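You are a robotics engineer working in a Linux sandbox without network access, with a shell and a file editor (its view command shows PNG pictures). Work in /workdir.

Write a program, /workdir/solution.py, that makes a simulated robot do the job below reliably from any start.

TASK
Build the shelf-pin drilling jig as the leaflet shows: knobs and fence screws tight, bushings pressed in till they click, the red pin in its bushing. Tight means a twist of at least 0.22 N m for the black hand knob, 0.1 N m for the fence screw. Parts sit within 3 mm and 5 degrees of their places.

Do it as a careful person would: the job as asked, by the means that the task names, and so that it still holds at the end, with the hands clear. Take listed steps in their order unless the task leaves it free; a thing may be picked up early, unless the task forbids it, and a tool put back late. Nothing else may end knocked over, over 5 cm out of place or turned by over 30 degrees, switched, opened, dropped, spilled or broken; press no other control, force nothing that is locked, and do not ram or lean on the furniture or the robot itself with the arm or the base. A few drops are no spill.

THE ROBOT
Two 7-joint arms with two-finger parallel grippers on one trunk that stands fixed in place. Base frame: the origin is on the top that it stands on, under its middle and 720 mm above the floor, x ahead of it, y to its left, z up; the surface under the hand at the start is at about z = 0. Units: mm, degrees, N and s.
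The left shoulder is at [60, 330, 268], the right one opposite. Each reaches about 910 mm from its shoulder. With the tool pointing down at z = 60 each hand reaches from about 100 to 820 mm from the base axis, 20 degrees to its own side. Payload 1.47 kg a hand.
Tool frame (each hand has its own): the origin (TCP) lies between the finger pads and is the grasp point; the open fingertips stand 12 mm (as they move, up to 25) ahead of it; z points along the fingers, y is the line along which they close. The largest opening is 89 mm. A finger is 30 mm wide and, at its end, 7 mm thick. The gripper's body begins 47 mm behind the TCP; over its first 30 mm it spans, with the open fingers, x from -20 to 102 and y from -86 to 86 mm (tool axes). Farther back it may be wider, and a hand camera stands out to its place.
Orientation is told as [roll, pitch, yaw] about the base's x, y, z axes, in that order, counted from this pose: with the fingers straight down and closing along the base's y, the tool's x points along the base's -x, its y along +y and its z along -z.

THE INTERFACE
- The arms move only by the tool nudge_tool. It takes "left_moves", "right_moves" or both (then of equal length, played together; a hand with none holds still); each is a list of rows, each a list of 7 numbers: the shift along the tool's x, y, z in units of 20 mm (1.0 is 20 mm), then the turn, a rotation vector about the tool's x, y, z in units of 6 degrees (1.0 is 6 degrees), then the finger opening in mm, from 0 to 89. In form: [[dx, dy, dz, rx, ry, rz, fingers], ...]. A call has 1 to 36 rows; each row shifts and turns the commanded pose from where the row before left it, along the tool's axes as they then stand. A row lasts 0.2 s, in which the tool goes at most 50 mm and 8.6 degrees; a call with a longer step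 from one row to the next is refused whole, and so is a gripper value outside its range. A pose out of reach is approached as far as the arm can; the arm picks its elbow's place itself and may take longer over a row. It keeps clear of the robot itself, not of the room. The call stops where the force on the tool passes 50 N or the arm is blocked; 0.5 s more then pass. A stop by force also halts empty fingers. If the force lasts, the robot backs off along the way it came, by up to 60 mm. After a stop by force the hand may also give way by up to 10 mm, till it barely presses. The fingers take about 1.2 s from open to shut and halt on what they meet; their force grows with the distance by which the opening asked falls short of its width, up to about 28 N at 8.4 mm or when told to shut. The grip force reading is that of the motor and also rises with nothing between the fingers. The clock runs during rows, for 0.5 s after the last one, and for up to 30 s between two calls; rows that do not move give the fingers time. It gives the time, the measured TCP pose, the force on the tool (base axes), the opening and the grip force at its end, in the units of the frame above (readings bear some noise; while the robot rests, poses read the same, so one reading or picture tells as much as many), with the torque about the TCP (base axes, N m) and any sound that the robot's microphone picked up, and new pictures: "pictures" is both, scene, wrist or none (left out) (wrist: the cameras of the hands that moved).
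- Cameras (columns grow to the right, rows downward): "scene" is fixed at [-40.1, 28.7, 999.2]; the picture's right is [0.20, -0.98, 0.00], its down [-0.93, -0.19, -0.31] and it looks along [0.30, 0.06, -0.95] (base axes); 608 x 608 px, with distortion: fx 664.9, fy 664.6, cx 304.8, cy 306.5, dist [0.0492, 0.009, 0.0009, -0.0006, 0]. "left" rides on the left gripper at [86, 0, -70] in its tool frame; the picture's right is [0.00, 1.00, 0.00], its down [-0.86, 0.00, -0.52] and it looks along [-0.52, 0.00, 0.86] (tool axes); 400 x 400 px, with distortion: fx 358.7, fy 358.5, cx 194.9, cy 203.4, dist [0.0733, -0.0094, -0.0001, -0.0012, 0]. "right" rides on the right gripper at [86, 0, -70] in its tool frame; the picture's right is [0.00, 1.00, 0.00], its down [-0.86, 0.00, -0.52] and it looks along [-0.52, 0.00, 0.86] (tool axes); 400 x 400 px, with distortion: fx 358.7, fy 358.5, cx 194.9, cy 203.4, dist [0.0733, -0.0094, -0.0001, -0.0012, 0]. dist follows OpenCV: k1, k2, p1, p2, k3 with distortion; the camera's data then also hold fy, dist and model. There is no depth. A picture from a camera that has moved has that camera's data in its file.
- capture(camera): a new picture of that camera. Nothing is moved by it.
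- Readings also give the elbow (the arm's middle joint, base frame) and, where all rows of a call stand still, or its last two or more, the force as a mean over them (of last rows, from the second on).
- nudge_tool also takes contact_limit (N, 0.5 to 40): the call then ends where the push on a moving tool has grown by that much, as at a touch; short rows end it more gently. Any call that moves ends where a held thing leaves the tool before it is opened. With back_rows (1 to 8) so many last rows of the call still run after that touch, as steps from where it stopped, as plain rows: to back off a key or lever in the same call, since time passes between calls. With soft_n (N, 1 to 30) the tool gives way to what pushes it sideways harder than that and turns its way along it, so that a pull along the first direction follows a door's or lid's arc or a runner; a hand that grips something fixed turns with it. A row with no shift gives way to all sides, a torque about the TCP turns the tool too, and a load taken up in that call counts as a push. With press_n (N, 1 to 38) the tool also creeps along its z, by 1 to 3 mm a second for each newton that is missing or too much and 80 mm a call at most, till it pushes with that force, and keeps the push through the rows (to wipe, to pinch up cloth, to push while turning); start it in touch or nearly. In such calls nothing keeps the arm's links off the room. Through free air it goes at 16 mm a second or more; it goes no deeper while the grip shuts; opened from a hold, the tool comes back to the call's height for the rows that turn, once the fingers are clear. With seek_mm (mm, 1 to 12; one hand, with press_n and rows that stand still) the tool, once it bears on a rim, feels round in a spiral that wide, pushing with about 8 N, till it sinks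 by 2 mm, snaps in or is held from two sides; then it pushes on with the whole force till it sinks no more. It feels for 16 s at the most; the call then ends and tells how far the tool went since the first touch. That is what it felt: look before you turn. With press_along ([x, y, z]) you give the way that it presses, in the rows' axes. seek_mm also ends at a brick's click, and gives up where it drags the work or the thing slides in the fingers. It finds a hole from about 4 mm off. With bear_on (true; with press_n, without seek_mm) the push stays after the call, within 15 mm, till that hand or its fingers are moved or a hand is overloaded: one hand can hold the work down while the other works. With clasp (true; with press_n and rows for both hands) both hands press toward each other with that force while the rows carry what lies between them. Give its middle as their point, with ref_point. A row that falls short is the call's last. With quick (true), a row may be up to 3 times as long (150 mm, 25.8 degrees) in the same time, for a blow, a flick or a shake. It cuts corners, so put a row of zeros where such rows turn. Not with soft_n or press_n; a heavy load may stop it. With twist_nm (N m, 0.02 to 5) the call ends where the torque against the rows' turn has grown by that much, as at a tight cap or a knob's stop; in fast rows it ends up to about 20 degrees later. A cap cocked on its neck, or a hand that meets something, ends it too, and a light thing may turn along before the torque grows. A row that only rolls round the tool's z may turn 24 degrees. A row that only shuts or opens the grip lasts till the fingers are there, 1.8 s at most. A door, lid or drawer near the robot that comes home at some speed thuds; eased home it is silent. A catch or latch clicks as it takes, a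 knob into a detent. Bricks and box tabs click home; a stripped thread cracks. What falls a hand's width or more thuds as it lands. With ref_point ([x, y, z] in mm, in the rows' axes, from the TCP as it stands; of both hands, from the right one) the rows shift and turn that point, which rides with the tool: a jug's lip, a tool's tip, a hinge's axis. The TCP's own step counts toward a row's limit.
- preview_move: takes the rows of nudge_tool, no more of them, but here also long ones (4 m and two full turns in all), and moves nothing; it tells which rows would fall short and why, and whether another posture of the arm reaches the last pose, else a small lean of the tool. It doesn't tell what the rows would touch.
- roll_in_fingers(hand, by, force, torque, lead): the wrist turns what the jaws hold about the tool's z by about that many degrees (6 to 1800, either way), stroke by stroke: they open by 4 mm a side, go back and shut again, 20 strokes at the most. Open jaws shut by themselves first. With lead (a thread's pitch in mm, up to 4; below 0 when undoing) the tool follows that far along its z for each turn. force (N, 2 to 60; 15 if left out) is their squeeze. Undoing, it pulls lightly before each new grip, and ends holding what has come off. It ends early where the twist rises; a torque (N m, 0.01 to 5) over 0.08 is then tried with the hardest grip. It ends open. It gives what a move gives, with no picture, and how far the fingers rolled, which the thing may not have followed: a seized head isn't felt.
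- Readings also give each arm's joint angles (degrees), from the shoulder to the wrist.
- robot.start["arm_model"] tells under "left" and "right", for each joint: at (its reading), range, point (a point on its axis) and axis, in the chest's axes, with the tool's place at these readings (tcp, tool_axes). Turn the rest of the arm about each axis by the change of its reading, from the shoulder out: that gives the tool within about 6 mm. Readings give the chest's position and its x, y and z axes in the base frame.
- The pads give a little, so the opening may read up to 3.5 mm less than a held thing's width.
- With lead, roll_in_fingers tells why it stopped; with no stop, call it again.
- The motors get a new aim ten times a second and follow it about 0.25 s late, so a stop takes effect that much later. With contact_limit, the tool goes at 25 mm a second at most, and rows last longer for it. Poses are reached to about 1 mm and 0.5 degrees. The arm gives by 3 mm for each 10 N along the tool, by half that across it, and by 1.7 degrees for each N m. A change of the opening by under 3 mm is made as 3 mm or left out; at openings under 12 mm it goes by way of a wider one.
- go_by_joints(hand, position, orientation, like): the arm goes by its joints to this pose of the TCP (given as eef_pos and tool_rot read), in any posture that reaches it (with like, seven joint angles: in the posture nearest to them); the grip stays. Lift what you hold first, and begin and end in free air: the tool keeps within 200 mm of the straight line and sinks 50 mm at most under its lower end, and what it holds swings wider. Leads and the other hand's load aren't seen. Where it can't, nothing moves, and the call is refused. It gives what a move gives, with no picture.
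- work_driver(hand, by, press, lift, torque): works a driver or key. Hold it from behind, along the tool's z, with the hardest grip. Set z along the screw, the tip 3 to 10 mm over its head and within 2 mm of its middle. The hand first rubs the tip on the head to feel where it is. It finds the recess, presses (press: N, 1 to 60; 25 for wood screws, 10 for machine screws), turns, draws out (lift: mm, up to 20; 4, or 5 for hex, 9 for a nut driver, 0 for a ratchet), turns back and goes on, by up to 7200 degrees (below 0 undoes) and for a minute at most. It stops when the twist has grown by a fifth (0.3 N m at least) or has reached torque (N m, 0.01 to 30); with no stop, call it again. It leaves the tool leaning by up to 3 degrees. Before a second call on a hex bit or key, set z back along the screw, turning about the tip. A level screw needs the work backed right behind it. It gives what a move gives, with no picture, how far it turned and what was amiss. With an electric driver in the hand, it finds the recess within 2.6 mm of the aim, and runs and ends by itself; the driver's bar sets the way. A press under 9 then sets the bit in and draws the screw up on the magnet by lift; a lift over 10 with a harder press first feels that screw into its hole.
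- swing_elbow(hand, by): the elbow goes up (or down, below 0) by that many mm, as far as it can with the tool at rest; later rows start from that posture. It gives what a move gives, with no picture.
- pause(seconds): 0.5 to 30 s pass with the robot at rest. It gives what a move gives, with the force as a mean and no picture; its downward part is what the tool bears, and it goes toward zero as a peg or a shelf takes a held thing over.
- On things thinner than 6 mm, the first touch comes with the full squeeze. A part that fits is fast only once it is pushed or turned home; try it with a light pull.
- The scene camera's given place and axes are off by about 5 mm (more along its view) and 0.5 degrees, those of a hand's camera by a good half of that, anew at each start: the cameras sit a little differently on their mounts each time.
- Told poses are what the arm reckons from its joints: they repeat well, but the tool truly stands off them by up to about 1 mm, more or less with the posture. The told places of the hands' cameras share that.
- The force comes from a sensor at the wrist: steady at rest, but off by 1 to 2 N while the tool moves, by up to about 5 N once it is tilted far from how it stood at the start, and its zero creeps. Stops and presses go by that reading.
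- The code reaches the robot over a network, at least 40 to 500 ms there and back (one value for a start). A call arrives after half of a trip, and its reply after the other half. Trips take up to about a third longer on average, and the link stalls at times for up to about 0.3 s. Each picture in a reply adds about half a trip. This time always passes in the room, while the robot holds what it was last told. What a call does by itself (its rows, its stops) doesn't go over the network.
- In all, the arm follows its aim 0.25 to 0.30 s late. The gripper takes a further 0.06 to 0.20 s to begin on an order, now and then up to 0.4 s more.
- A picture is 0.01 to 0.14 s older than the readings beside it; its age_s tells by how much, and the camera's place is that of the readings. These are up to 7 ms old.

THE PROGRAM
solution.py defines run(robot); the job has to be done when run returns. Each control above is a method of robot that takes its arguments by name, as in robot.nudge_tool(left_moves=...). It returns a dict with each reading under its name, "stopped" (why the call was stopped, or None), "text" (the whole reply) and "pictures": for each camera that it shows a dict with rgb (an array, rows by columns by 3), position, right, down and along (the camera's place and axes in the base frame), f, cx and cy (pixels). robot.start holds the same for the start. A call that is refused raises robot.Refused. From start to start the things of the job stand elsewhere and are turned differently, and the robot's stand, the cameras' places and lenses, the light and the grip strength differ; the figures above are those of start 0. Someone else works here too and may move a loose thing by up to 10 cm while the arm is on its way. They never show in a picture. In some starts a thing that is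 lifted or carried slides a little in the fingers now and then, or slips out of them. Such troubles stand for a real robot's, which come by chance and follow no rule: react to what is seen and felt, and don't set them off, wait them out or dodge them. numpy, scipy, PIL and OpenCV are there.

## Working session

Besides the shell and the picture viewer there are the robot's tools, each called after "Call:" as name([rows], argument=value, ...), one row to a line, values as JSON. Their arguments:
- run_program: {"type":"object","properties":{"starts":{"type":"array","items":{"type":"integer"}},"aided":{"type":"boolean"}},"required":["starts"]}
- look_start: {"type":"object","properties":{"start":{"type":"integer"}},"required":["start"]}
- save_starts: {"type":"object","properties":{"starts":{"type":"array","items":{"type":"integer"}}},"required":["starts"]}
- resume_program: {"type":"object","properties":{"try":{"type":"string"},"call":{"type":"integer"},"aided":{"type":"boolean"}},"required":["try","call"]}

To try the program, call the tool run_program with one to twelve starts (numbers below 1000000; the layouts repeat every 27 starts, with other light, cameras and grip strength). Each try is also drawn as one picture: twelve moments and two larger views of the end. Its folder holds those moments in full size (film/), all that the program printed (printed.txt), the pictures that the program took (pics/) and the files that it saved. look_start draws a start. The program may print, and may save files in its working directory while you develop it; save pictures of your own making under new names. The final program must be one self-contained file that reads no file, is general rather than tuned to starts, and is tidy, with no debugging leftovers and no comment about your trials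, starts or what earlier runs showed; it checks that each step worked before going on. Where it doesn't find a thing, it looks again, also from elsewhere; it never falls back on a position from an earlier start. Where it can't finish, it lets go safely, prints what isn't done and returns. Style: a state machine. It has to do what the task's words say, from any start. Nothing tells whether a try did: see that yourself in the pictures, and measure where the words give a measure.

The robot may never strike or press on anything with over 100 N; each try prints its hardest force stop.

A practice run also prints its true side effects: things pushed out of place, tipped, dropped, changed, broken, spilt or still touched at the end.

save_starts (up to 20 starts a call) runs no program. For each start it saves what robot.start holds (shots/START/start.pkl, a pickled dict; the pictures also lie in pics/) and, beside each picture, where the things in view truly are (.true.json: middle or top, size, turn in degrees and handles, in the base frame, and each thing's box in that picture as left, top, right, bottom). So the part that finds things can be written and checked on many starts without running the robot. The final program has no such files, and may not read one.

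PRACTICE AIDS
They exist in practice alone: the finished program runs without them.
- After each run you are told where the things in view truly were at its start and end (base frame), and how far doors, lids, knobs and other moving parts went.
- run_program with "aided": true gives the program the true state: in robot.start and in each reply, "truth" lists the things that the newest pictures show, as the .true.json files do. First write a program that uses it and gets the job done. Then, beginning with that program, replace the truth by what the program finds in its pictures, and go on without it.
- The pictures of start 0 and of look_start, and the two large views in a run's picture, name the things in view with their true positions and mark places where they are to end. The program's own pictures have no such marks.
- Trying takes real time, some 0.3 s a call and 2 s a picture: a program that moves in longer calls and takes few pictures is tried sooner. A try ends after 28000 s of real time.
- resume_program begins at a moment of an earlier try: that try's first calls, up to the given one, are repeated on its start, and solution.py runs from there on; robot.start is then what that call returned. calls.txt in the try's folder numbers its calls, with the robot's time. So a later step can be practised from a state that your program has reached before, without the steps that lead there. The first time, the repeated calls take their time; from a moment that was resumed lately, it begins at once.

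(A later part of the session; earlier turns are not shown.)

```bash
cd /workdir; cat src/e_hand.py
```

```text
# ---------------------------------------------------------------- the hands

DOWN = np.diag([-1.0, 1.0, -1.0])
SHOULDERS = {"left": (60, 330), "right": (60, -330)}
WIDE, ALONG = 89, -90
LOW, HIGH = 160, 320
FOLDED, STRETCHED = 188, 700
PARKS = {"left": (300, 540, HIGH), "right": (300, -540, HIGH)}
PARKED_JOINTS = {"left": [10, -42, -36, 129, -23, 87, 73], "right": [10, -42, -36, 129, -23, 87, -107]}

# A held thing: its kind, its width between the fingers, where the middle of its top lies in tool axes,
# its heading less the tool's yaw, the hand's place and yaw when it took the thing, its tilt (AWRY
# if that is not known), and how often it has failed to go into its seat.
Load = namedtuple("Load", "kind width offset skew origin yaw tilt failures", defaults=[0, 0])
AWRY = 1


def fingertips(opening):
    """How far the fingertips stand ahead of the TCP."""
    return np.interp(opening, (28, 36, 45, 60, 89), (25.2, 24.6, 23.5, 21.2, 12.3))


def hand_shape(opening):
    """Points that fill the fingers and the body of a hand, in tool axes."""
    half, tip = opening / 2, fingertips(opening)
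    finger = np.vstack([lattice((-14.5, half, tip - 17), (14.5, half + 7, tip), 4),
                        lattice((-15, half, tip - 38), (15, half + 12, tip - 17), 6),
                        lattice((-20, half, -47), (20, half + 24, tip - 38), 12),
                        lattice((-20, 0, -77), (20, half + 42, -47), 12)])
    return np.vstack([finger, finger * (1, -1, 1), lattice((20, -35, -110), (110, 35, -47), 18),
                      lattice((-45, -45, -250), (45, 45, -77), 30)])


class Hand:
    """An arm with its gripper and its camera. The tool points down unless it is swung; its yaw is not wrapped."""

    def __init__(self, robot, side):
        self.robot, self.side, self.reply = robot, side, robot.start
        self.correction, self.bias, self.lens_to_tcp = np.zeros(6), np.zeros(3), None
        self.aim, self.axes, self.load = self.tcp, self.tool, None
        self.opening, self.is_swung = min(WIDE, float(self.width)), False

    def reading(self, name):
        return np.array(self.reply[f"{self.side}_{name}"], float)

    @property
    def tcp(self):
        return self.reading("eef_pos") - self.bias

    @property
    def tool(self):
        return Rotation.from_euler("xyz", self.reading("tool_rot"), degrees=True).as_matrix() @ DOWN

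    @property
    def width(self):
        return self.reading("gripper_width")

    @property
    def twist(self):
        return self.reading("wrist_torque")[2]

    @property
    def heard_click(self):
        return any(sound in str(self.reply.get("heard")) for sound in ("click", "snap"))

    @property
    def yaw(self):
        """The yaw that is thought commanded, with as many whole turns as the wrist has made."""
        wrist = self.joints[6] * (1 if self.side == "left" else -1)
        near = bearing(SHOULDERS[self.side], self.tcp) - 180 + wrist
        return near + wrap(bearing((0, 0), -self.axes[:2, 0]) - near, 360)

    @property
    def joints(self):
        return self.reading("joint angles")

    @property
    def is_parked(self):
        return np.linalg.norm(self.aim - PARKS[self.side]) < 10

    def reaches(self, place):
        """Whether the arm stretches as far as this place."""
        return np.hypot(apart(place, SHOULDERS[self.side]), place[2] - 32) < STRETCHED

    def yaw_range(self, place):
        """The yaws that the wrist allows over this place."""
        azimuth = bearing(SHOULDERS[self.side], place)
        return azimuth - 345, azimuth - 12

    def allowed_yaw(self, place, yaw):
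        """The yaw over this place that comes nearest to the given one."""
        low, high = self.yaw_range(place)
        return np.clip((low + high) / 2 + wrap(yaw - (low + high) / 2, 360), low + 1, high - 1)

    def shape(self, place, axes, opening=None):
        """Points that fill the hand and its load with the TCP at this place."""
        points = hand_shape(self.width if opening is None else opening)
        if self.load:
            x, y, height = self.load.kind.size
            own = lattice((-x, -y, -height), (x, y, 0), 20) @ (DOWN @ turn(self.load.skew)).T
            points = np.vstack([points, self.load.offset + own])
        return place + points @ axes.T

    def note(self, reply, astray=False):
        """Takes in a reply, draws the pose that is thought commanded towards the measured one, and checks the load."""
        self.reply = reply
        error = Rotation.from_matrix(self.tool @ self.axes.T).as_rotvec()
        astray = astray or np.linalg.norm(self.tcp - self.aim) > 3 or np.degrees(np.linalg.norm(error)) > 4
        if astray or np.linalg.norm(self.reading("contact_force")) < 2.5:
            trust = 1 if astray else 0.5
            self.aim = self.aim + trust * (self.tcp - self.aim)
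            self.axes = Rotation.from_rotvec(trust * error).as_matrix() @ self.axes
        if self.load and self.width < self.load.width - 3.5:
            name, self.load = self.load.kind.name, None
            raise Trouble(f"the {name} has slipped from the fingers")

    def play(self, path, **options):
        """Runs a list of (place, tool axes) as rows; tells whether the robot stopped it."""
        for first in range(0, len(path), 36):
            rows = []
            for place, axes in path[first:first + 36]:
                shift = self.axes.T @ (place - self.aim) / 20
                spin = Rotation.from_matrix(self.axes.T @ axes).as_rotvec(degrees=True) / 6
                rows.append([float(value) for value in (*shift, *spin, self.opening)])
                self.aim, self.axes = place, axes
            self.reply = self.robot.nudge_tool(**{f"{self.side}_moves": rows}, **options)
            if self.reply["stopped"]:
                break
        self.note(self.reply, astray=bool(self.reply["stopped"]))
        return bool(self.reply["stopped"])

    def line(self, waypoints, step, spin=8):
        """The path through a list of (place, yaw), in short enough rows."""
        path, start, yaw = [], self.aim, self.yaw
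        for end, end_yaw in waypoints:
            end = np.array(end, float)
            count = int(np.ceil(max(np.linalg.norm(end - start) / step, abs(end_yaw - yaw) / spin, 1)))
            places, yaws = np.linspace(start, end, count + 1)[1:], np.linspace(yaw, end_yaw, count + 1)[1:]
            path += [(place, turn(angle) @ DOWN) for place, angle in zip(places, yaws)]
            start, yaw = end, end_yaw
        return path

    def follow(self, path, **options):
        """Plays a path till the arm gets to its end or the robot stops it; tells whether it did that."""
        end, axes = path[-1]
        for _ in range(3):
            if self.play(path, **options):
                return True
            gap, path = np.linalg.norm(self.tcp - end), path[-1:]
            if gap < 6:
                return False
            if gap > 40 or np.degrees(Rotation.from_matrix(axes.T @ self.axes).magnitude()) > 8:
                break
        raise OutOfReach(f"the {self.side} hand did not get to its place")

    def move(self, *waypoints, step=40):
        """Goes through free air by a list of (place, yaw)."""
        path = self.line(waypoints, step)
        if self.follow(path + path[-1:]):
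            raise Trouble(f"the {self.side} hand was stopped on its way")

    def settle(self, place, yaw):
        """Goes a short way, and corrects till the hand and the foot of its load are measured to be there."""
        place, foot = np.array(place, float), (0, 0, -max(60, self.load.kind.size[2] if self.load else 0))
        self.move((place, yaw), step=15)
        for _ in range(4):
            shift, error = place - self.tcp, Rotation.from_matrix(turn(yaw) @ DOWN @ self.tool.T).as_rotvec()
            worst = max(np.linalg.norm(shift * (1, 1, 0.5)), np.linalg.norm((shift + np.cross(error, foot))[:2]))
            if worst < 0.5 and np.degrees(np.linalg.norm(error)) < 0.5:
                break
            self.play([(self.aim + 0.6 * shift, Rotation.from_rotvec(0.6 * error).as_matrix() @ self.axes)])

    def glide(self, place, step, limit=None, **options):
        """Goes straight to a place without turning; tells whether a touch of `limit` newtons ended that."""
        places = np.linspace(self.aim, place, int(np.linalg.norm(place - self.aim) / step) + 2)[1:]
        return self.follow([(place, self.axes) for place in places], **({"contact_limit": limit} if limit else {}), **options)

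    def slide(self, height, step, limit=None):
        """Glides up or down."""
        return self.glide(np.array([*self.aim[:2], height]), step, limit)

    def swing(self, place, axes):
        """Goes straight through free air to a pose in which the tool need not point down."""
        spin = Rotation.from_matrix(axes @ self.axes.T).as_rotvec(degrees=True)
        count = int(max(np.linalg.norm(place - self.aim) / 20, np.linalg.norm(spin) / 5)) + 1
        path = [(self.aim + part * (place - self.aim), Rotation.from_rotvec(part * spin, degrees=True).as_matrix() @ self.axes)
                for part in np.linspace(0, 1, count + 1)[1:]]
        if self.follow(path + path[-1:]):
            raise Trouble(f"the {self.side} hand was stopped on its way")

    def stand_up(self):
        """Draws a swung hand back along its fingers, and points it down again."""
        if self.axes[2, 2] > -0.99:
            with suppress(OutOfReach):
                self.swing(self.aim - 170 * self.axes[:, 2], self.axes)
            self.swing(self.aim, Rotation.align_vectors([0, 0, -1], self.axes[:, 2])[0].as_matrix() @ self.axes)

    def roll(self, angle, spin=23, **options):
        """Turns clockwise, seen from above; tells whether the robot stopped that."""
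        angles = np.linspace(0, angle, int(abs(angle) / spin) + 2)[1:]
        return self.play([(self.aim, self.axes @ turn(part)) for part in angles], **options)

    def seek(self):
        """Feels round for a hole with the held thing, and pushes it in."""
        rows = [[0, 0, 0, 0, 0, 0, self.opening]] * 2
        self.note(self.robot.nudge_tool(**{f"{self.side}_moves": rows}, press_n=6, seek_mm=3), astray=True)

    def take_posture(self, joints):
        """Brings the arm into the posture nearest to these joint angles, with the tool where it is."""
        pose = {"position": self.reading("eef_pos").tolist(), "orientation": self.reading("tool_rot").tolist()}
        self.note(self.robot.go_by_joints(hand=self.side, like=[float(angle) for angle in joints], **pose), astray=True)

    def swing_out(self):
        """Swings the elbow outwards, so that the arm can fold further."""
        if self.joints[2] > -25:
            self.is_swung = True
            self.take_posture(self.joints + (-45 - self.joints[2]) * np.array([-0.7, 0, 1, 0, 1, 0, -0.7]))

    def unwind(self):
        """Gives the parked arm its usual posture, with the elbow out of the other arm's way."""
        self.is_swung = False
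        if abs(self.joints - PARKED_JOINTS[self.side]).max() > 15:
            self.take_posture(PARKED_JOINTS[self.side])

    def grip(self, opening):
        self.opening = opening
        self.play([(self.aim, self.axes)])

    def look(self):
        picture = self.robot.capture(camera=self.side)["pictures"][self.side]
        tcp, half, tip = self.tcp, self.width / 2, fingertips(self.width)
        if self.lens_to_tcp is not None:
            tcp[:2] = (picture["position"] + camera_axes(picture) @ self.lens_to_tcp)[:2]
        margin = 7 if self.lens_to_tcp is None else 1.5
        fingers = [Block(tcp, self.tool, np.array([-15, low, -60]) - margin, np.array([15, high, tip]) + margin)
                   for low, high in ((half, half + 40), (-half - 40, -half))]
        return View(picture, self.correction, tcp, self.tool, fingers)

    def calibrate(self, views, correction):
        """Takes the camera's correction, and ties the pose readings to the camera's poses in these views."""
        matrix = np.vstack([np.c_[np.eye(3, 2), camera_axes(view.picture)] for view in views])
        gaps = np.concatenate([view.tcp - view.picture["position"] for view in views])
        solution = np.linalg.lstsq(matrix, gaps, rcond=None)[0]
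        self.correction, self.lens_to_tcp = correction, solution[2:]
        self.shift_readings((*solution[:2], 0))

    def shift_readings(self, excess):
        self.bias, self.aim = self.bias + excess, self.aim - excess
```

```bash
cd /workdir; sed -n 1,480p src/f_build.py
```

```text
# ---------------------------------------------------------------- the job

# Where a part belongs on the jig. rim: the height of its top as its foot meets the stud or the hole.
# mark: the outline of what receives it, with that outline's height.
Seat = namedtuple("Seat", "kind x y rim top mark")
SPACER_SEATS = [Seat(SPACER, BAR_X, y, STUD_TOP + 20, SPACER_TOP, None) for y in STUD_YS]
BAR_SEAT = Seat(BAR, BAR_X, 0, STUD_TOP + 18, BAR_TOP, None)
WASHER_SEATS = [Seat(WASHER, BAR_X, y, STUD_TOP + 2, WASHER_TOP, None) for y in STUD_YS]
KNOB_SEATS = [Seat(KNOB, BAR_X, y, STUD_TOP + 22.5, KNOB_TOP, None) for y in STUD_YS]
BUSHING_SEATS = [Seat(BUSHING, BAR_X, y, BAR_TOP + 25, BUSHING_TOP, (holes(6.2, [0]), BAR_TOP)) for y in BUSHING_YS]
PIN_SEAT = Seat(PIN, BAR_X, BUSHING_YS[-1], BUSHING_TOP + 47, PIN_TOP, (BUSHING.outlines, BUSHING_TOP))
FENCE_SEAT = Seat(FENCE, FENCE_X, 0, BASE_TOP + 20, FENCE_TOP, None)
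SCREW_SEATS = [Seat(SCREW, FENCE_X, y, FENCE_TOP + 34, LOOSE_SCREW_TOP, (holes(3.3, [0]), FENCE_TOP)) for y in SCREW_YS]

# The places, round the one aimed at, at which a part is tried on its seat.
PECKS = [np.zeros(2)] + [spot((0, 0, angle + 30 * ring), 1.2 * ring, 0) for ring in (1, 1.75) for angle in range(0, 360, 60)]
LOOKOUTS, OVERLOOK = [(330, 180), (380, 60), (280, 290), (450, 180)], (60, 130)
# Places and yaws from which a hand sees the rear of the bench and the foot of its own arm.
REAR_LOOKOUTS = {"left": [((150, 150), -180), ((267, 405), -160), ((60, 550), -90)],
                 "right": [((150, -150), -180), ((267, -405), -200), ((60, -550), -270)]}
# The bench's rear begins at this x; a hand gets there by a gate on either side of its own column.
REAR, GATE_YAW, GATES = 100, -180, {"left": [(70, 150), (220, 540)], "right": [(70, -150), (220, -540)]}
POLE = post((0, 0), 600, 55, 600)
COLUMNS = POLE + [
    block for x, y in SHOULDERS.values()
    for block in (*post((x, y), 150, 51, 150), *post((x, y), 600, 75, 450), box((x - 80, y, 0, 60), (35, 25, 60)))]
FLANGES = [block for place in SHOULDERS.values() for block in post(place, 12, 60, 12)]
WITHIN_REACH = (270, 0), (390, 680)
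HANDOVER = np.array([290, 0, 330])
HALF_TURNS = np.arange(-720, 361, 180)
ATTEMPTS = 12


def plan_pushes(start, goal, tray, posts):
    """First pushes, best first, that lead a flat washer between the posts (x, y, radius) to the goal.

    Gives the end of each push, and how far to the side of the washer the shut fingers go behind it.
    A push is better if the fingers can rest on the tray from its start.
    """
    def margin(points):
        return (PARTS_TRAY.size[:2] - abs((points - tray[:2]) @ turn(tray[2])[:2, :2])).min(-1)

    nodes = np.array([start, goal, *(spot(tray, x, y) for x in range(-36, 13, 6) for y in range(-63, 64, 7))])
    lengths = np.linalg.norm(nodes - nodes[:, None], axis=2, keepdims=True) + 1e-9
    ways = (nodes - nodes[:, None]) / lengths
    lefts = ways[..., ::-1] * (-1, 1)
    ahead, aside = (np.einsum("ijk,ipk->ijp", axis, posts[:, :2] - nodes[:, None]) for axis in (ways, lefts))
    washer = np.where(ahead > 0, np.hypot(np.maximum(ahead - lengths, 0), aside) - WASHER.size[0], np.inf)
    beyond = np.maximum(0, np.maximum(-35 - ahead, ahead - lengths + 8))
    sides, costs = (0, 4, -4, 8, -8), []
    for side in sides:
        room = (np.minimum(washer, np.hypot(beyond, np.maximum(0, abs(aside - side) - 15))) - posts[:, 2]).min(2)
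        overlap = np.max([margin(nodes[:, None] - 16 * ways + (side + edge) * lefts) for edge in (-13, 13)], 0)
        costs.append(1 + lengths[..., 0] / 200 + 3 / room.clip(1e-3, 6) + 4 * ramp(overlap, 5, 1) + abs(side) / 100)
    best = np.where((lengths[..., 0] > 1) & (margin(nodes) > 3 + lengths[..., 0] / 14), np.min(costs, 0), np.inf)
    rest = np.where(np.arange(len(nodes)) == 1, 0, np.inf)
    for _ in range(5):
        rest = np.minimum(rest, (best + rest).min(1))
    totals = best[0] + rest
    return [(nodes[k], sides[np.argmin(costs, 0)[0, k]]) for k in np.argsort(totals)[:30] if totals[k] < 30]


class Builder:
    """What is known about the bench, and the steps of the job."""

    def __init__(self, robot):
        self.robot, self.left, self.right = robot, Hand(robot, "left"), Hand(robot, "right")
        self.jig, self.bench, self.seated, self.things, self.leaflet = None, None, [], [], []
        self.doubted, self.first_views, self.jig_views, self.troubles = [], [], [], []
        self.wanted, self.unchecked, self.stand = None, None, None

    # ------------------------------------------------------------ knowing where things are

    def pose_of(self, seat):
        return np.array([*spot(self.jig, seat.x, seat.y), self.jig[2], seat.top])

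    @property
    def trays(self):
        return [thing for thing in self.things if thing.kind in (BUSHING_TRAY, PARTS_TRAY)]

    @property
    def tray(self):
        for thing in self.things:
            if thing.kind is PARTS_TRAY:
                return thing
        raise Trouble("the parts tray is not in sight")

    @property
    def pegs(self):
        return [spot(thing.pose, *peg) for thing in self.things if thing.kind is PARTS_TRAY for peg in PEGS]

    def floor_at(self, place):
        """The height of the table, the base or the tray under this place."""
        low = np.array([[*place[:2], 1]])
        return max([0] + [thing.pose[3] for thing in (Thing(BASE, self.jig), *self.trays) if clearance(low, thing.blocks) < 0])

    def jig_blocks(self, jig):
        """The studs and the seated parts of a jig with this pose."""
        parts = [Thing(seat.kind, (*spot(jig, seat.x, seat.y), jig[2], seat.top)) for seat in self.seated]
        studs = [post(spot(jig, BAR_X, y), STUD_TOP, 4, STUD_TOP - BASE_TOP) for y in STUD_YS]
        return [block for blocks in studs + [part.blocks for part in parts] for block in blocks]

    def obstacles(self, but=(), margin=0):
        """The blocks of all that is known; but for the base and the trays, they are swollen by the margin."""
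        if self.jig is None:
            return COLUMNS
        things = [thing for thing in self.things if thing not in but]
        floors = Thing(BASE, self.jig).blocks + [thing.blocks[0] for thing in things if thing in self.trays]
        blocks = [part for thing in things if thing not in self.trays for part in thing.blocks]
        blocks += [box((*thing.pose[:2], self.bench[2], STAND_TOP), STAND_SIZE) for thing in things if thing.kind is DRIVER]
        blocks += [part for peg in self.pegs for part in post(peg, PEG_TOP, PEG_RADIUS, PEG_TOP)]
        return floors + swollen(blocks + COLUMNS + self.leaflet + self.jig_blocks(self.jig), margin)

    def fit_jig(self, view, jig, reach, blocks=()):
        """The pose of the jig, measured by its base and the parts on it, and the share of their edges that shows."""
        parts = [outline._replace(points=outline.points + (seat.x, seat.y, seat.top - BASE_TOP))
                 for seat in self.seated if seat.kind in (BAR, BUSHING, FENCE) for outline in seat.kind.outlines]
        blocks = [*self.jig_blocks(jig), *blocks]
        whole, share = fit([view], BASE_CLOSE_UP + parts, jig, reach, blocks, (1, 1, 1, 0))
        base, own_share = fit([view], BASE_CLOSE_UP, whole, 2, blocks, (1, 1, 1, 0))
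        return base if own_share > 0.7 and apart(base, whole) < 2 else whole, share

    def spot_jig(self, view, centre, half):
        """The pose of the jig, if this view shows it anywhere round this place."""
        if BAR_SEAT not in self.seated:
            return next((base.pose for base in find(BASE, [view], centre, half) if base.score > 0.4), None)
        guesses = find_board(BASE.size, "not table", [view], centre, half, BASE_TOP)[:3]
        fits = [self.fit_jig(view, (*spot(guess, x, y), *guess[2:]), 6)
                for guess, _ in guesses for x in (-6, 6) for y in range(-30, 31, 10)]
        return next((pose for pose, share in sorted(fits, key=lambda pair: -pair[1]) if share > 0.55), None)

    def look_from(self, hand, place, height, yaw=ALONG):
        self.travel(hand, (*place[:2], height), yaw)
        view = hand.look()
        view.blocks += self.leaflet
        return view

    def find_jig(self):
        """Finds the base, looking from one place after another."""
        self.use(self.left, WIDE)
        for lookout in LOOKOUTS:
            view = self.look_from(self.left, lookout, HIGH)
            jig = self.spot_jig(view, lookout, (170, 260))
            if jig is not None:
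                self.jig, self.bench = jig, jig if self.bench is None else self.bench
                self.things = self.things or find(BAR, [view], spot(jig, 130, 0), 130, least=0.3)[:1]
                return
        raise Trouble("the base is not in sight")

    def calibrate(self, hand):
        """Learns how the camera sits from views all round the base, and the fingertips' height by touch."""
        self.use(hand, WIDE)
        middle = spot(self.jig, 30, 0)
        low, high = hand.yaw_range(middle)
        yaws = [yaw for yaw in range(90, -451, -90) if low - 5 < yaw < high + 5]
        views = [self.look_from(hand, middle, 130, yaw) for yaw in yaws]
        views += [self.look_from(hand, middle - 50 * turn(yaw)[:2, 0], 250, yaw) for yaw in yaws[::-1] if yaw % 180 == 0]
        bars = [(BAR.outlines, thing.pose) for thing in self.things if thing.kind is BAR]
        correction, _ = fit_mount(views, [(BASE_CLOSE_UP, self.jig), *bars])
        for view in views:
            view.remount(correction)
        pose, share = fit(views, BASE_CLOSE_UP, self.jig, 10, free=(1, 1, 1, 0))
        if share < 0.7:
            raise Trouble("the views of the base do not agree")
        self.jig = pose
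        hand.calibrate(views, correction)
        hand.opening = 24
        self.travel(hand, (*spot(self.jig, -23, 0), BASE_TOP + 33), ALONG)
        hand.slide(BASE_TOP + 18, 0.7, 2.5)
        excess = hand.tcp[2] - fingertips(hand.width) - BASE_TOP
        if abs(excess) > 2.5:
            raise Trouble("the base is not felt")
        hand.shift_readings((0, 0, excess))
        hand.slide(LOW, 30)

    def survey(self):
        """Looks over the bench and notes all that is not yet on the jig; at every third attempt from other places."""
        attempt = len(self.troubles) + 1
        shift = spot((0, 0, 43 * attempt), 35 * (attempt % 3 == 0), 0)
        sights = []
        for hand, places in ((self.left, [(30, 340), (80, 420), (130, 340), (130, 130), OVERLOOK]),
                             (self.right, [(60, -440), (10, -220), (110, -190)])):
            self.use(hand, WIDE)
            lookouts = [(spot(self.bench, *place) + shift, ALONG) for place in places] + REAR_LOOKOUTS[hand.side]
            sights.append([self.look_from(hand, place, HIGH, yaw) for place, yaw in lookouts])
        left, middle, right, everywhere = sights[0][:3], sights[0][3:5], sights[1][1:3], sum(sights, [])
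        self.leaflet = self.leaflet or find_leaflet(left + middle, spot(self.bench, 250, 0), (100, 160))
        for view in everywhere:
            view.blocks += COLUMNS + self.leaflet + self.jig_blocks(self.jig)
        self.things, missed = self.trays, []
        for kind, count, views, centre, half in (
                (BUSHING_TRAY, 1, left, (30, 280), 80), (PARTS_TRAY, 1, right, (30, -280), 80),
                (BAR, 1, middle, (60, 0), (210, 160)), (FENCE, 1, middle, (60, 0), (210, 160)),
                (SPACER, 2, left + middle, (90, 170), (240, 320)), (KNOB, 2, left + middle, (90, 170), (240, 320)),
                (BUSHING, 6, left + middle, (50, 170), (200, 320)), (PIN, 1, right, (30, -250), 170),
                (WASHER, 2, right, (30, -250), 170), (SCREW, 2, right, (30, -250), 170),
                (DRIVER, 1, right, (110, -260), 150)):
            count -= sum(known.kind is kind for known in (*self.things, *self.seated, self.unchecked) if known)
            if count > 0:
                found = self.sift(find(kind, views, spot(self.bench, *centre), half, self.pegs, 0.4))[:count]
                self.things += found
                if sum(not self.doubts(thing) for thing in found) < count or kind is self.wanted:
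                    missed.append((kind, found, count))
        for kind, found, count in missed:
            self.search_bench(kind, everywhere, found, count)
        self.first_views = self.first_views or everywhere

    def search_bench(self, kind, views, found, count):
        """Makes up the count of a kind, of which these are found in their usual places, from all over the bench."""
        region = spot(self.bench, 30, -65), (240, 470)
        self.things = [thing for thing in self.things if thing not in found]
        found = self.sift(found + find(kind, views, *region, self.pegs, 0.4))[:count]
        sure = [thing for thing in found if min(thing.share, thing.score) > 0.7 and not self.doubts(thing)]
        if len(sure) < count:
            found = self.sift(found + self.search_fallen(kind, views, region, sure))
        self.things += found[:count]

    def search_fallen(self, kind, views, region, sure):
        """Leads to a fallen part that is not one of the sure ones, first from what has changed since earlier views."""
        earlier = self.first_views if kind.body else self.jig_views if kind is self.wanted else []
        changes = [view.since(first, darker=kind is not FENCE)
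                   for view in views for first in earlier if apart(view.eye, first.eye) < 8]
        if not kind.body:
            guesses = kind.search(changes, self.jig[:2], 150, kind.size[2] + BASE_TOP / 2) if changes else []
            return [Thing(kind, (*pose[:3], self.floor_at(pose) + kind.size[2]), score, 0.7)
                    for pose, score in guesses if score > 0.4]
        masks = self.obstacles(margin=4) + swollen([part for thing in sure for part in thing.blocks], 3)
        leads = self.sift(find_fallen(kind, changes, *WITHIN_REACH, self.floor_at, masks)) if changes else []
        if all(map(self.doubts, leads)):
            leads += find_fallen(kind, views, *region, self.floor_at, masks + swollen(FLANGES, 6))
        return leads

    def sift(self, things):
        """The things, best first, without those that would reach into something or into a better one."""
        solids = [box(other.pose, other.kind.size) for other in (Thing(BASE, self.jig), *self.things) if not other.is_round]
        solids += self.jig_blocks(self.jig) + COLUMNS + swollen(self.leaflet, 20)
        pegs = [block for peg in self.pegs for block in post(peg, 40, PEG_RADIUS, 40)]
        kept = []
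        for thing in sorted(things, key=self.merit, reverse=True):
            room = clearance(thing.point(1)[None], solids + pegs * (thing.kind.size != WASHER.size))
            rivals = kept + [other for other in self.things if other.is_round and self.merit(other) > self.merit(thing)]
            if room >= (0 if thing.is_round else 5) and all(apart(thing.middle, other.middle) > 16 for other in rivals):
                kept.append(thing)
        return kept

    def doubts(self, thing):
        """How often something like this thing has turned out not to be there."""
        alike = [other for other in self.doubted if (thing.tilt > 0) == (other.tilt > 0)]
        return sum(apart(thing.middle, other.middle) < (15 if thing.tilt else 6) for other in alike)

    def merit(self, thing):
        return thing.share * thing.score - 0.25 * self.doubts(thing)

    def sight_jig(self, hand, seat, height=LOW):
        """Goes over the seat and measures the jig from there; gives the view."""
        self.use(hand)
        for _ in range(3):
            pose = self.pose_of(seat)
            view = self.look_from(hand, pose, height, pose[2] + ALONG)
            jig, share = self.fit_jig(view, self.jig, 5, self.load_in(hand, view).blocks if hand.load else [])
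            if share < 0.6:
                jig = self.spot_jig(self.look_from(hand, spot(self.jig, 0, 60), HIGH), self.jig[:2], 130)
            self.jig = self.jig if jig is None else jig
            if share >= 0.6 and apart(self.pose_of(seat), pose) < 4:
                return view
        raise Trouble("the jig is not where it was")

    @staticmethod
    def load_in(hand, view):
        """The held thing, where it is thought to be in this view."""
        x, y, top = view.tcp + view.tool @ hand.load.offset
        return Thing(hand.load.kind, (x, y, bearing((0, 0), -view.tool[:2, 0]) + hand.load.skew, top))

    def is_seen_on(self, hand, seat, proud):
        """Looks, from two heights if need be, whether the part is on its seat or stands this proud of it."""
        for height in (LOW, LOW + 40):
            view = self.sight_jig(hand, seat, height)
            expected = Thing(seat.kind, self.pose_of(seat) + (0, 0, 0, proud))
            seen = expected.measured([view], 2, self.jig_blocks(self.jig))
            if seen.share > 0.4 and apart(seen.pose, expected.pose) < 2 and (seen.is_round or seen.shows_holes([view])):
                return True
        return False

    # ------------------------------------------------------------ moving about

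    def other(self, hand):
        return self.right if hand is self.left else self.left

    def use(self, hand, opening=None):
        """Gets the other hand out of this one's way."""
        self.park(self.other(hand))
        if opening and not hand.load:
            hand.opening = opening

    def park(self, hand):
        if not hand.is_parked:
            self.travel(hand, PARKS[hand.side], ALONG)
            hand.unwind()

    def travel(self, hand, place, yaw):
        """Goes up, across and down; close to its own shoulder, the arm swings its elbow out before it goes down."""
        if self.leaflet and clearance(hand.shape(place, turn(yaw) @ DOWN), self.leaflet) < -10:
            raise Trouble(f"the {hand.side} hand has no room by the leaflet")
        route = self.plan_route(hand, place, yaw)
        if route and place[2] < LOW + 50 and apart(place, SHOULDERS[hand.side]) < FOLDED + 30:
            hand.move(*route)
            hand.swing_out()
            route = []
        hand.move(*route, (place, yaw))

    def plan_route(self, hand, place, yaw):
        """The first route, up and across to over a place, that keeps clear of all tall things."""
        if apart(hand.aim, place) < 8 and abs(hand.yaw - yaw) < 6:
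            return []
        tall = [part for part in self.obstacles() if part.origin[2] + part.high[2] > PIN_TOP + 5]
        routes = []
        for level in (LOW, HIGH):
            first, last = max(level, hand.aim[2]), max(level, place[2])
            up, over = (*hand.aim[:2], max(first, last)), (*place[:2], max(first, last))
            routes.append([(up, hand.yaw), (over, yaw)])
            routes.append([(up, hand.yaw), (over, np.clip(hand.yaw, *hand.yaw_range(place))), (over, yaw)])
            if self.jig is not None and self.other(hand).is_parked:
                pivot = spot(self.jig, 30, 0)
                turns = np.clip((hand.yaw, yaw), *hand.yaw_range(pivot))
                routes.append([((*hand.aim[:2], first), hand.yaw), ((*pivot, first), turns[0]),
                               ((*pivot, last), turns[1]), ((*place[:2], last), yaw)])
        if min(hand.aim[0], place[0]) < REAR:
            routes += [[(up, hand.yaw), ((*gate, HIGH), GATE_YAW), (over, yaw)] for gate in GATES[hand.side]]
        routes = [route for route in routes if all(hand.reaches(at) for at, _ in route)] or routes

        def room(route):
            steps = hand.line(route, 30, 15)[len(hand.line(route[:1], 30, 15)) - 1:]
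            return min(15, *(clearance(hand.shape(*step)[::3], tall) for step in steps))

        return routes[0] if room(routes[0]) >= 15 else max(routes, key=lambda route: round(room(route) / 3))

    # ------------------------------------------------------------ taking things

    def next_thing(self, kind):
        """The thing of this kind to take next. Washers on pegs come first, then the one nearest the tray's corner."""
        choice = [thing for thing in self.things if thing.kind.size == kind.size]
        if not choice:
            raise Trouble(f"no {kind.name} is in sight")
        if kind is WASHER:
            corner = self.corner(self.right)
            choice.sort(key=lambda washer: (washer.pose[3] != PEG_TOP, apart(washer.pose, corner)))
        return choice[0]

    def hand_for(self, kind):
        """The hand that holds a thing, else the nearer one, unless only the other can take it with the tool upright."""
        for hand in (self.left, self.right):
            if hand.load:
                return hand
        reaches = {hand: apart(self.next_thing(kind).pose, SHOULDERS[hand.side]) for hand in (self.left, self.right)}
        swaps = sum(isinstance(trouble, OutOfReach) for trouble in self.troubles)
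        swaps += 130 < min(reaches.values()) < FOLDED and max(reaches.values()) < STRETCHED
        return sorted(reaches, key=reaches.get)[int(swaps % 2)]

    def roomiest_yaw(self, hand, places, yaws, opening, but):
        """The yaw at which the hand has most room with its TCP at these places, and that room."""
        low, high = hand.yaw_range(places[0])
        tips = places[0][2] - fingertips(opening)
        blocks = [part for part in self.obstacles(but)
                  if part.origin[2] + part.high[2] > tips and clearance(np.array(places), [part]) < 200]

        def room(yaw):
            sweep = np.linspace(GATE_YAW, yaw, 8) if places[0][0] < REAR else []
            return min(9, *(clearance(hand.shape(place, turn(yaw) @ DOWN, opening), blocks) for place in places),
                       *(clearance(hand.shape(places[0], turn(angle) @ DOWN, opening), POLE) for angle in sweep))

        rooms = {yaw: room(yaw) for yaw in [yaw for yaw in yaws if low < yaw < high] or yaws}
        yaw = max(rooms, key=lambda yaw: rooms[yaw] - abs(yaw - ALONG) / 150)
        return yaw, rooms[yaw]

    def grip_pose(self, hand, thing):
        """The place of the TCP and the yaw at which the thing is to be gripped."""
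        x, y, heading, top = thing.pose
        place = np.array([x, y, top - thing.kind.bite + fingertips(2 * thing.kind.size[0])])
        if not thing.is_round:
            return place, heading + ALONG
        yaws = heading + HALF_TURNS if thing.kind is LEANING_WASHER or thing.tilt else range(-450, 91, 10)
        return place, self.roomiest_yaw(hand, [place], yaws, hand.opening, [thing])[0]

    def revise(self, thing, found):
        """Replaces what was known of a thing by what a close look has found."""
        self.things.remove(thing)
        if not found:
            self.doubted.append(thing)
            raise Trouble(f"the {thing.kind.name} is not where it was")
        self.things.insert(0, found[0])
        return found[0]

    def examine(self, hand, kind):
        """Brings the hand over a thing of this kind and measures it from there."""
        thing = self.next_thing(kind)
        if kind in (BAR, FENCE):
            return self.examine_board(hand, thing)
        if thing.is_round and (thing.tilt or self.troubles and kind is not WASHER):
            thing = self.examine_fallen(hand, thing)
        if thing.tilt:
            return thing
        _, yaw = self.grip_pose(hand, thing)
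        for _ in range(3):
            top = thing.pose[3]
            views = [self.look_from(hand, thing.pose, height, yaw) for height in (max(LOW, top + 110), top + 75)]
            if kind is WASHER:
                tray = self.tray.measured(views, 3)
                self.tray.pose = tray.pose if tray.share > 0.6 else self.tray.pose
            found = find(kind, views, thing.pose[:2], 15, self.pegs, 0.42, [thing], [top] * (top not in kind.tops))
            before, thing = thing, self.revise(thing, found)
            earlier, (_, yaw) = yaw, self.grip_pose(hand, thing)
            if apart(thing.pose, before.pose) < 10 and abs(yaw - earlier) < 25:
                break
        return thing

    def examine_board(self, hand, thing):
        """Measures the guide bar or the fence, and tells whether it lies free, on its side, or on or by something."""
        kind, (place, yaw) = thing.kind, self.grip_pose(hand, thing)
        views = [self.look_from(hand, place, height, yaw) for height in (LOW, thing.pose[3] + 75)]
        seen = thing.measured(views, 6)
        rise = max(seen.pose[3] - kind.size[2], *(self.floor_at(spot(seen.pose, 0, end * kind.size[1])) for end in (1, -1)))
        if rise > 0 or self.room_by(hand, thing, seen) < 1:
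            found = [fallen(kind, *seen.middle, seen.pose[2], AWRY)] if seen.share > 0.3 else []
        elif kind is FENCE and self.troubles and not seen.shows_holes(views):
            found = [fallen(kind, *seen.middle, seen.pose[2], 90)] if seen.share > 0.55 else []
        else:
            found = [seen] if seen.share > 0.55 and seen.shows_holes(views) else []
        return self.revise(thing, found)

    def room_by(self, hand, board, moved):
        """How much room the fingers would have for a board if it lay where the moved one does."""
        place, yaw = self.grip_pose(hand, moved)
        return self.roomiest_yaw(hand, [place], [yaw], 2 * board.kind.size[0] + 6, [board])[1]

    def fetch(self, hand, kind):
        """Finds a thing of this kind and takes it."""
        self.use(hand, 2 * kind.size[0] + (26 if kind is DRIVER else 11))
        if hand.is_swung or abs(hand.joints[2]) > 80:
            self.park(hand)
        if kind is WASHER:
            return self.fetch_washer(hand)
        if kind.body and apart(self.next_thing(kind).pose, SHOULDERS[hand.side]) < FOLDED:
            return self.reach_in(hand, self.next_thing(kind))
        thing = self.examine(hand, kind)
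        if thing.tilt:
            return self.take_fallen(hand, thing)
        return self.take(hand, thing, *self.grip_pose(hand, thing))

    def get(self, seat):
        """Gives a hand that holds this seat's part upright."""
        if not seat.kind.body and seat.kind is not self.wanted:
            self.use(self.left, WIDE)
            self.jig_views = [self.look_from(self.left, spot(self.bench, *OVERLOOK), HIGH)]
        self.wanted = seat.kind
        for _ in range(8):
            hand = self.hand_for(seat.kind)
            if not hand.load:
                if not seat.kind.body:
                    self.use(hand, 60)
                    with suppress(Trouble):
                        self.sight_jig(hand, seat)
                self.fetch(hand, seat.kind)
            elif hand.load.tilt > 70:
                self.hand_over(hand)
            elif hand.load.tilt or hand.load.failures > 1:
                self.set_down(hand)
            else:
                return hand
        raise Trouble(f"the {seat.kind.name} does not come upright")

    def take(self, hand, thing, place, yaw):
        """Grips a thing from above and lifts it clear."""
        kind = thing.kind
        if self.roomiest_yaw(hand, [place], [yaw], hand.opening, [thing, *self.trays])[1] < 2:
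            hand.opening = 2 * kind.size[0] + 6
        self.pinch(hand, thing, place, yaw)
        if abs(hand.width - 2 * kind.size[0]) > 2.5:
            self.doubted.append(thing)
```

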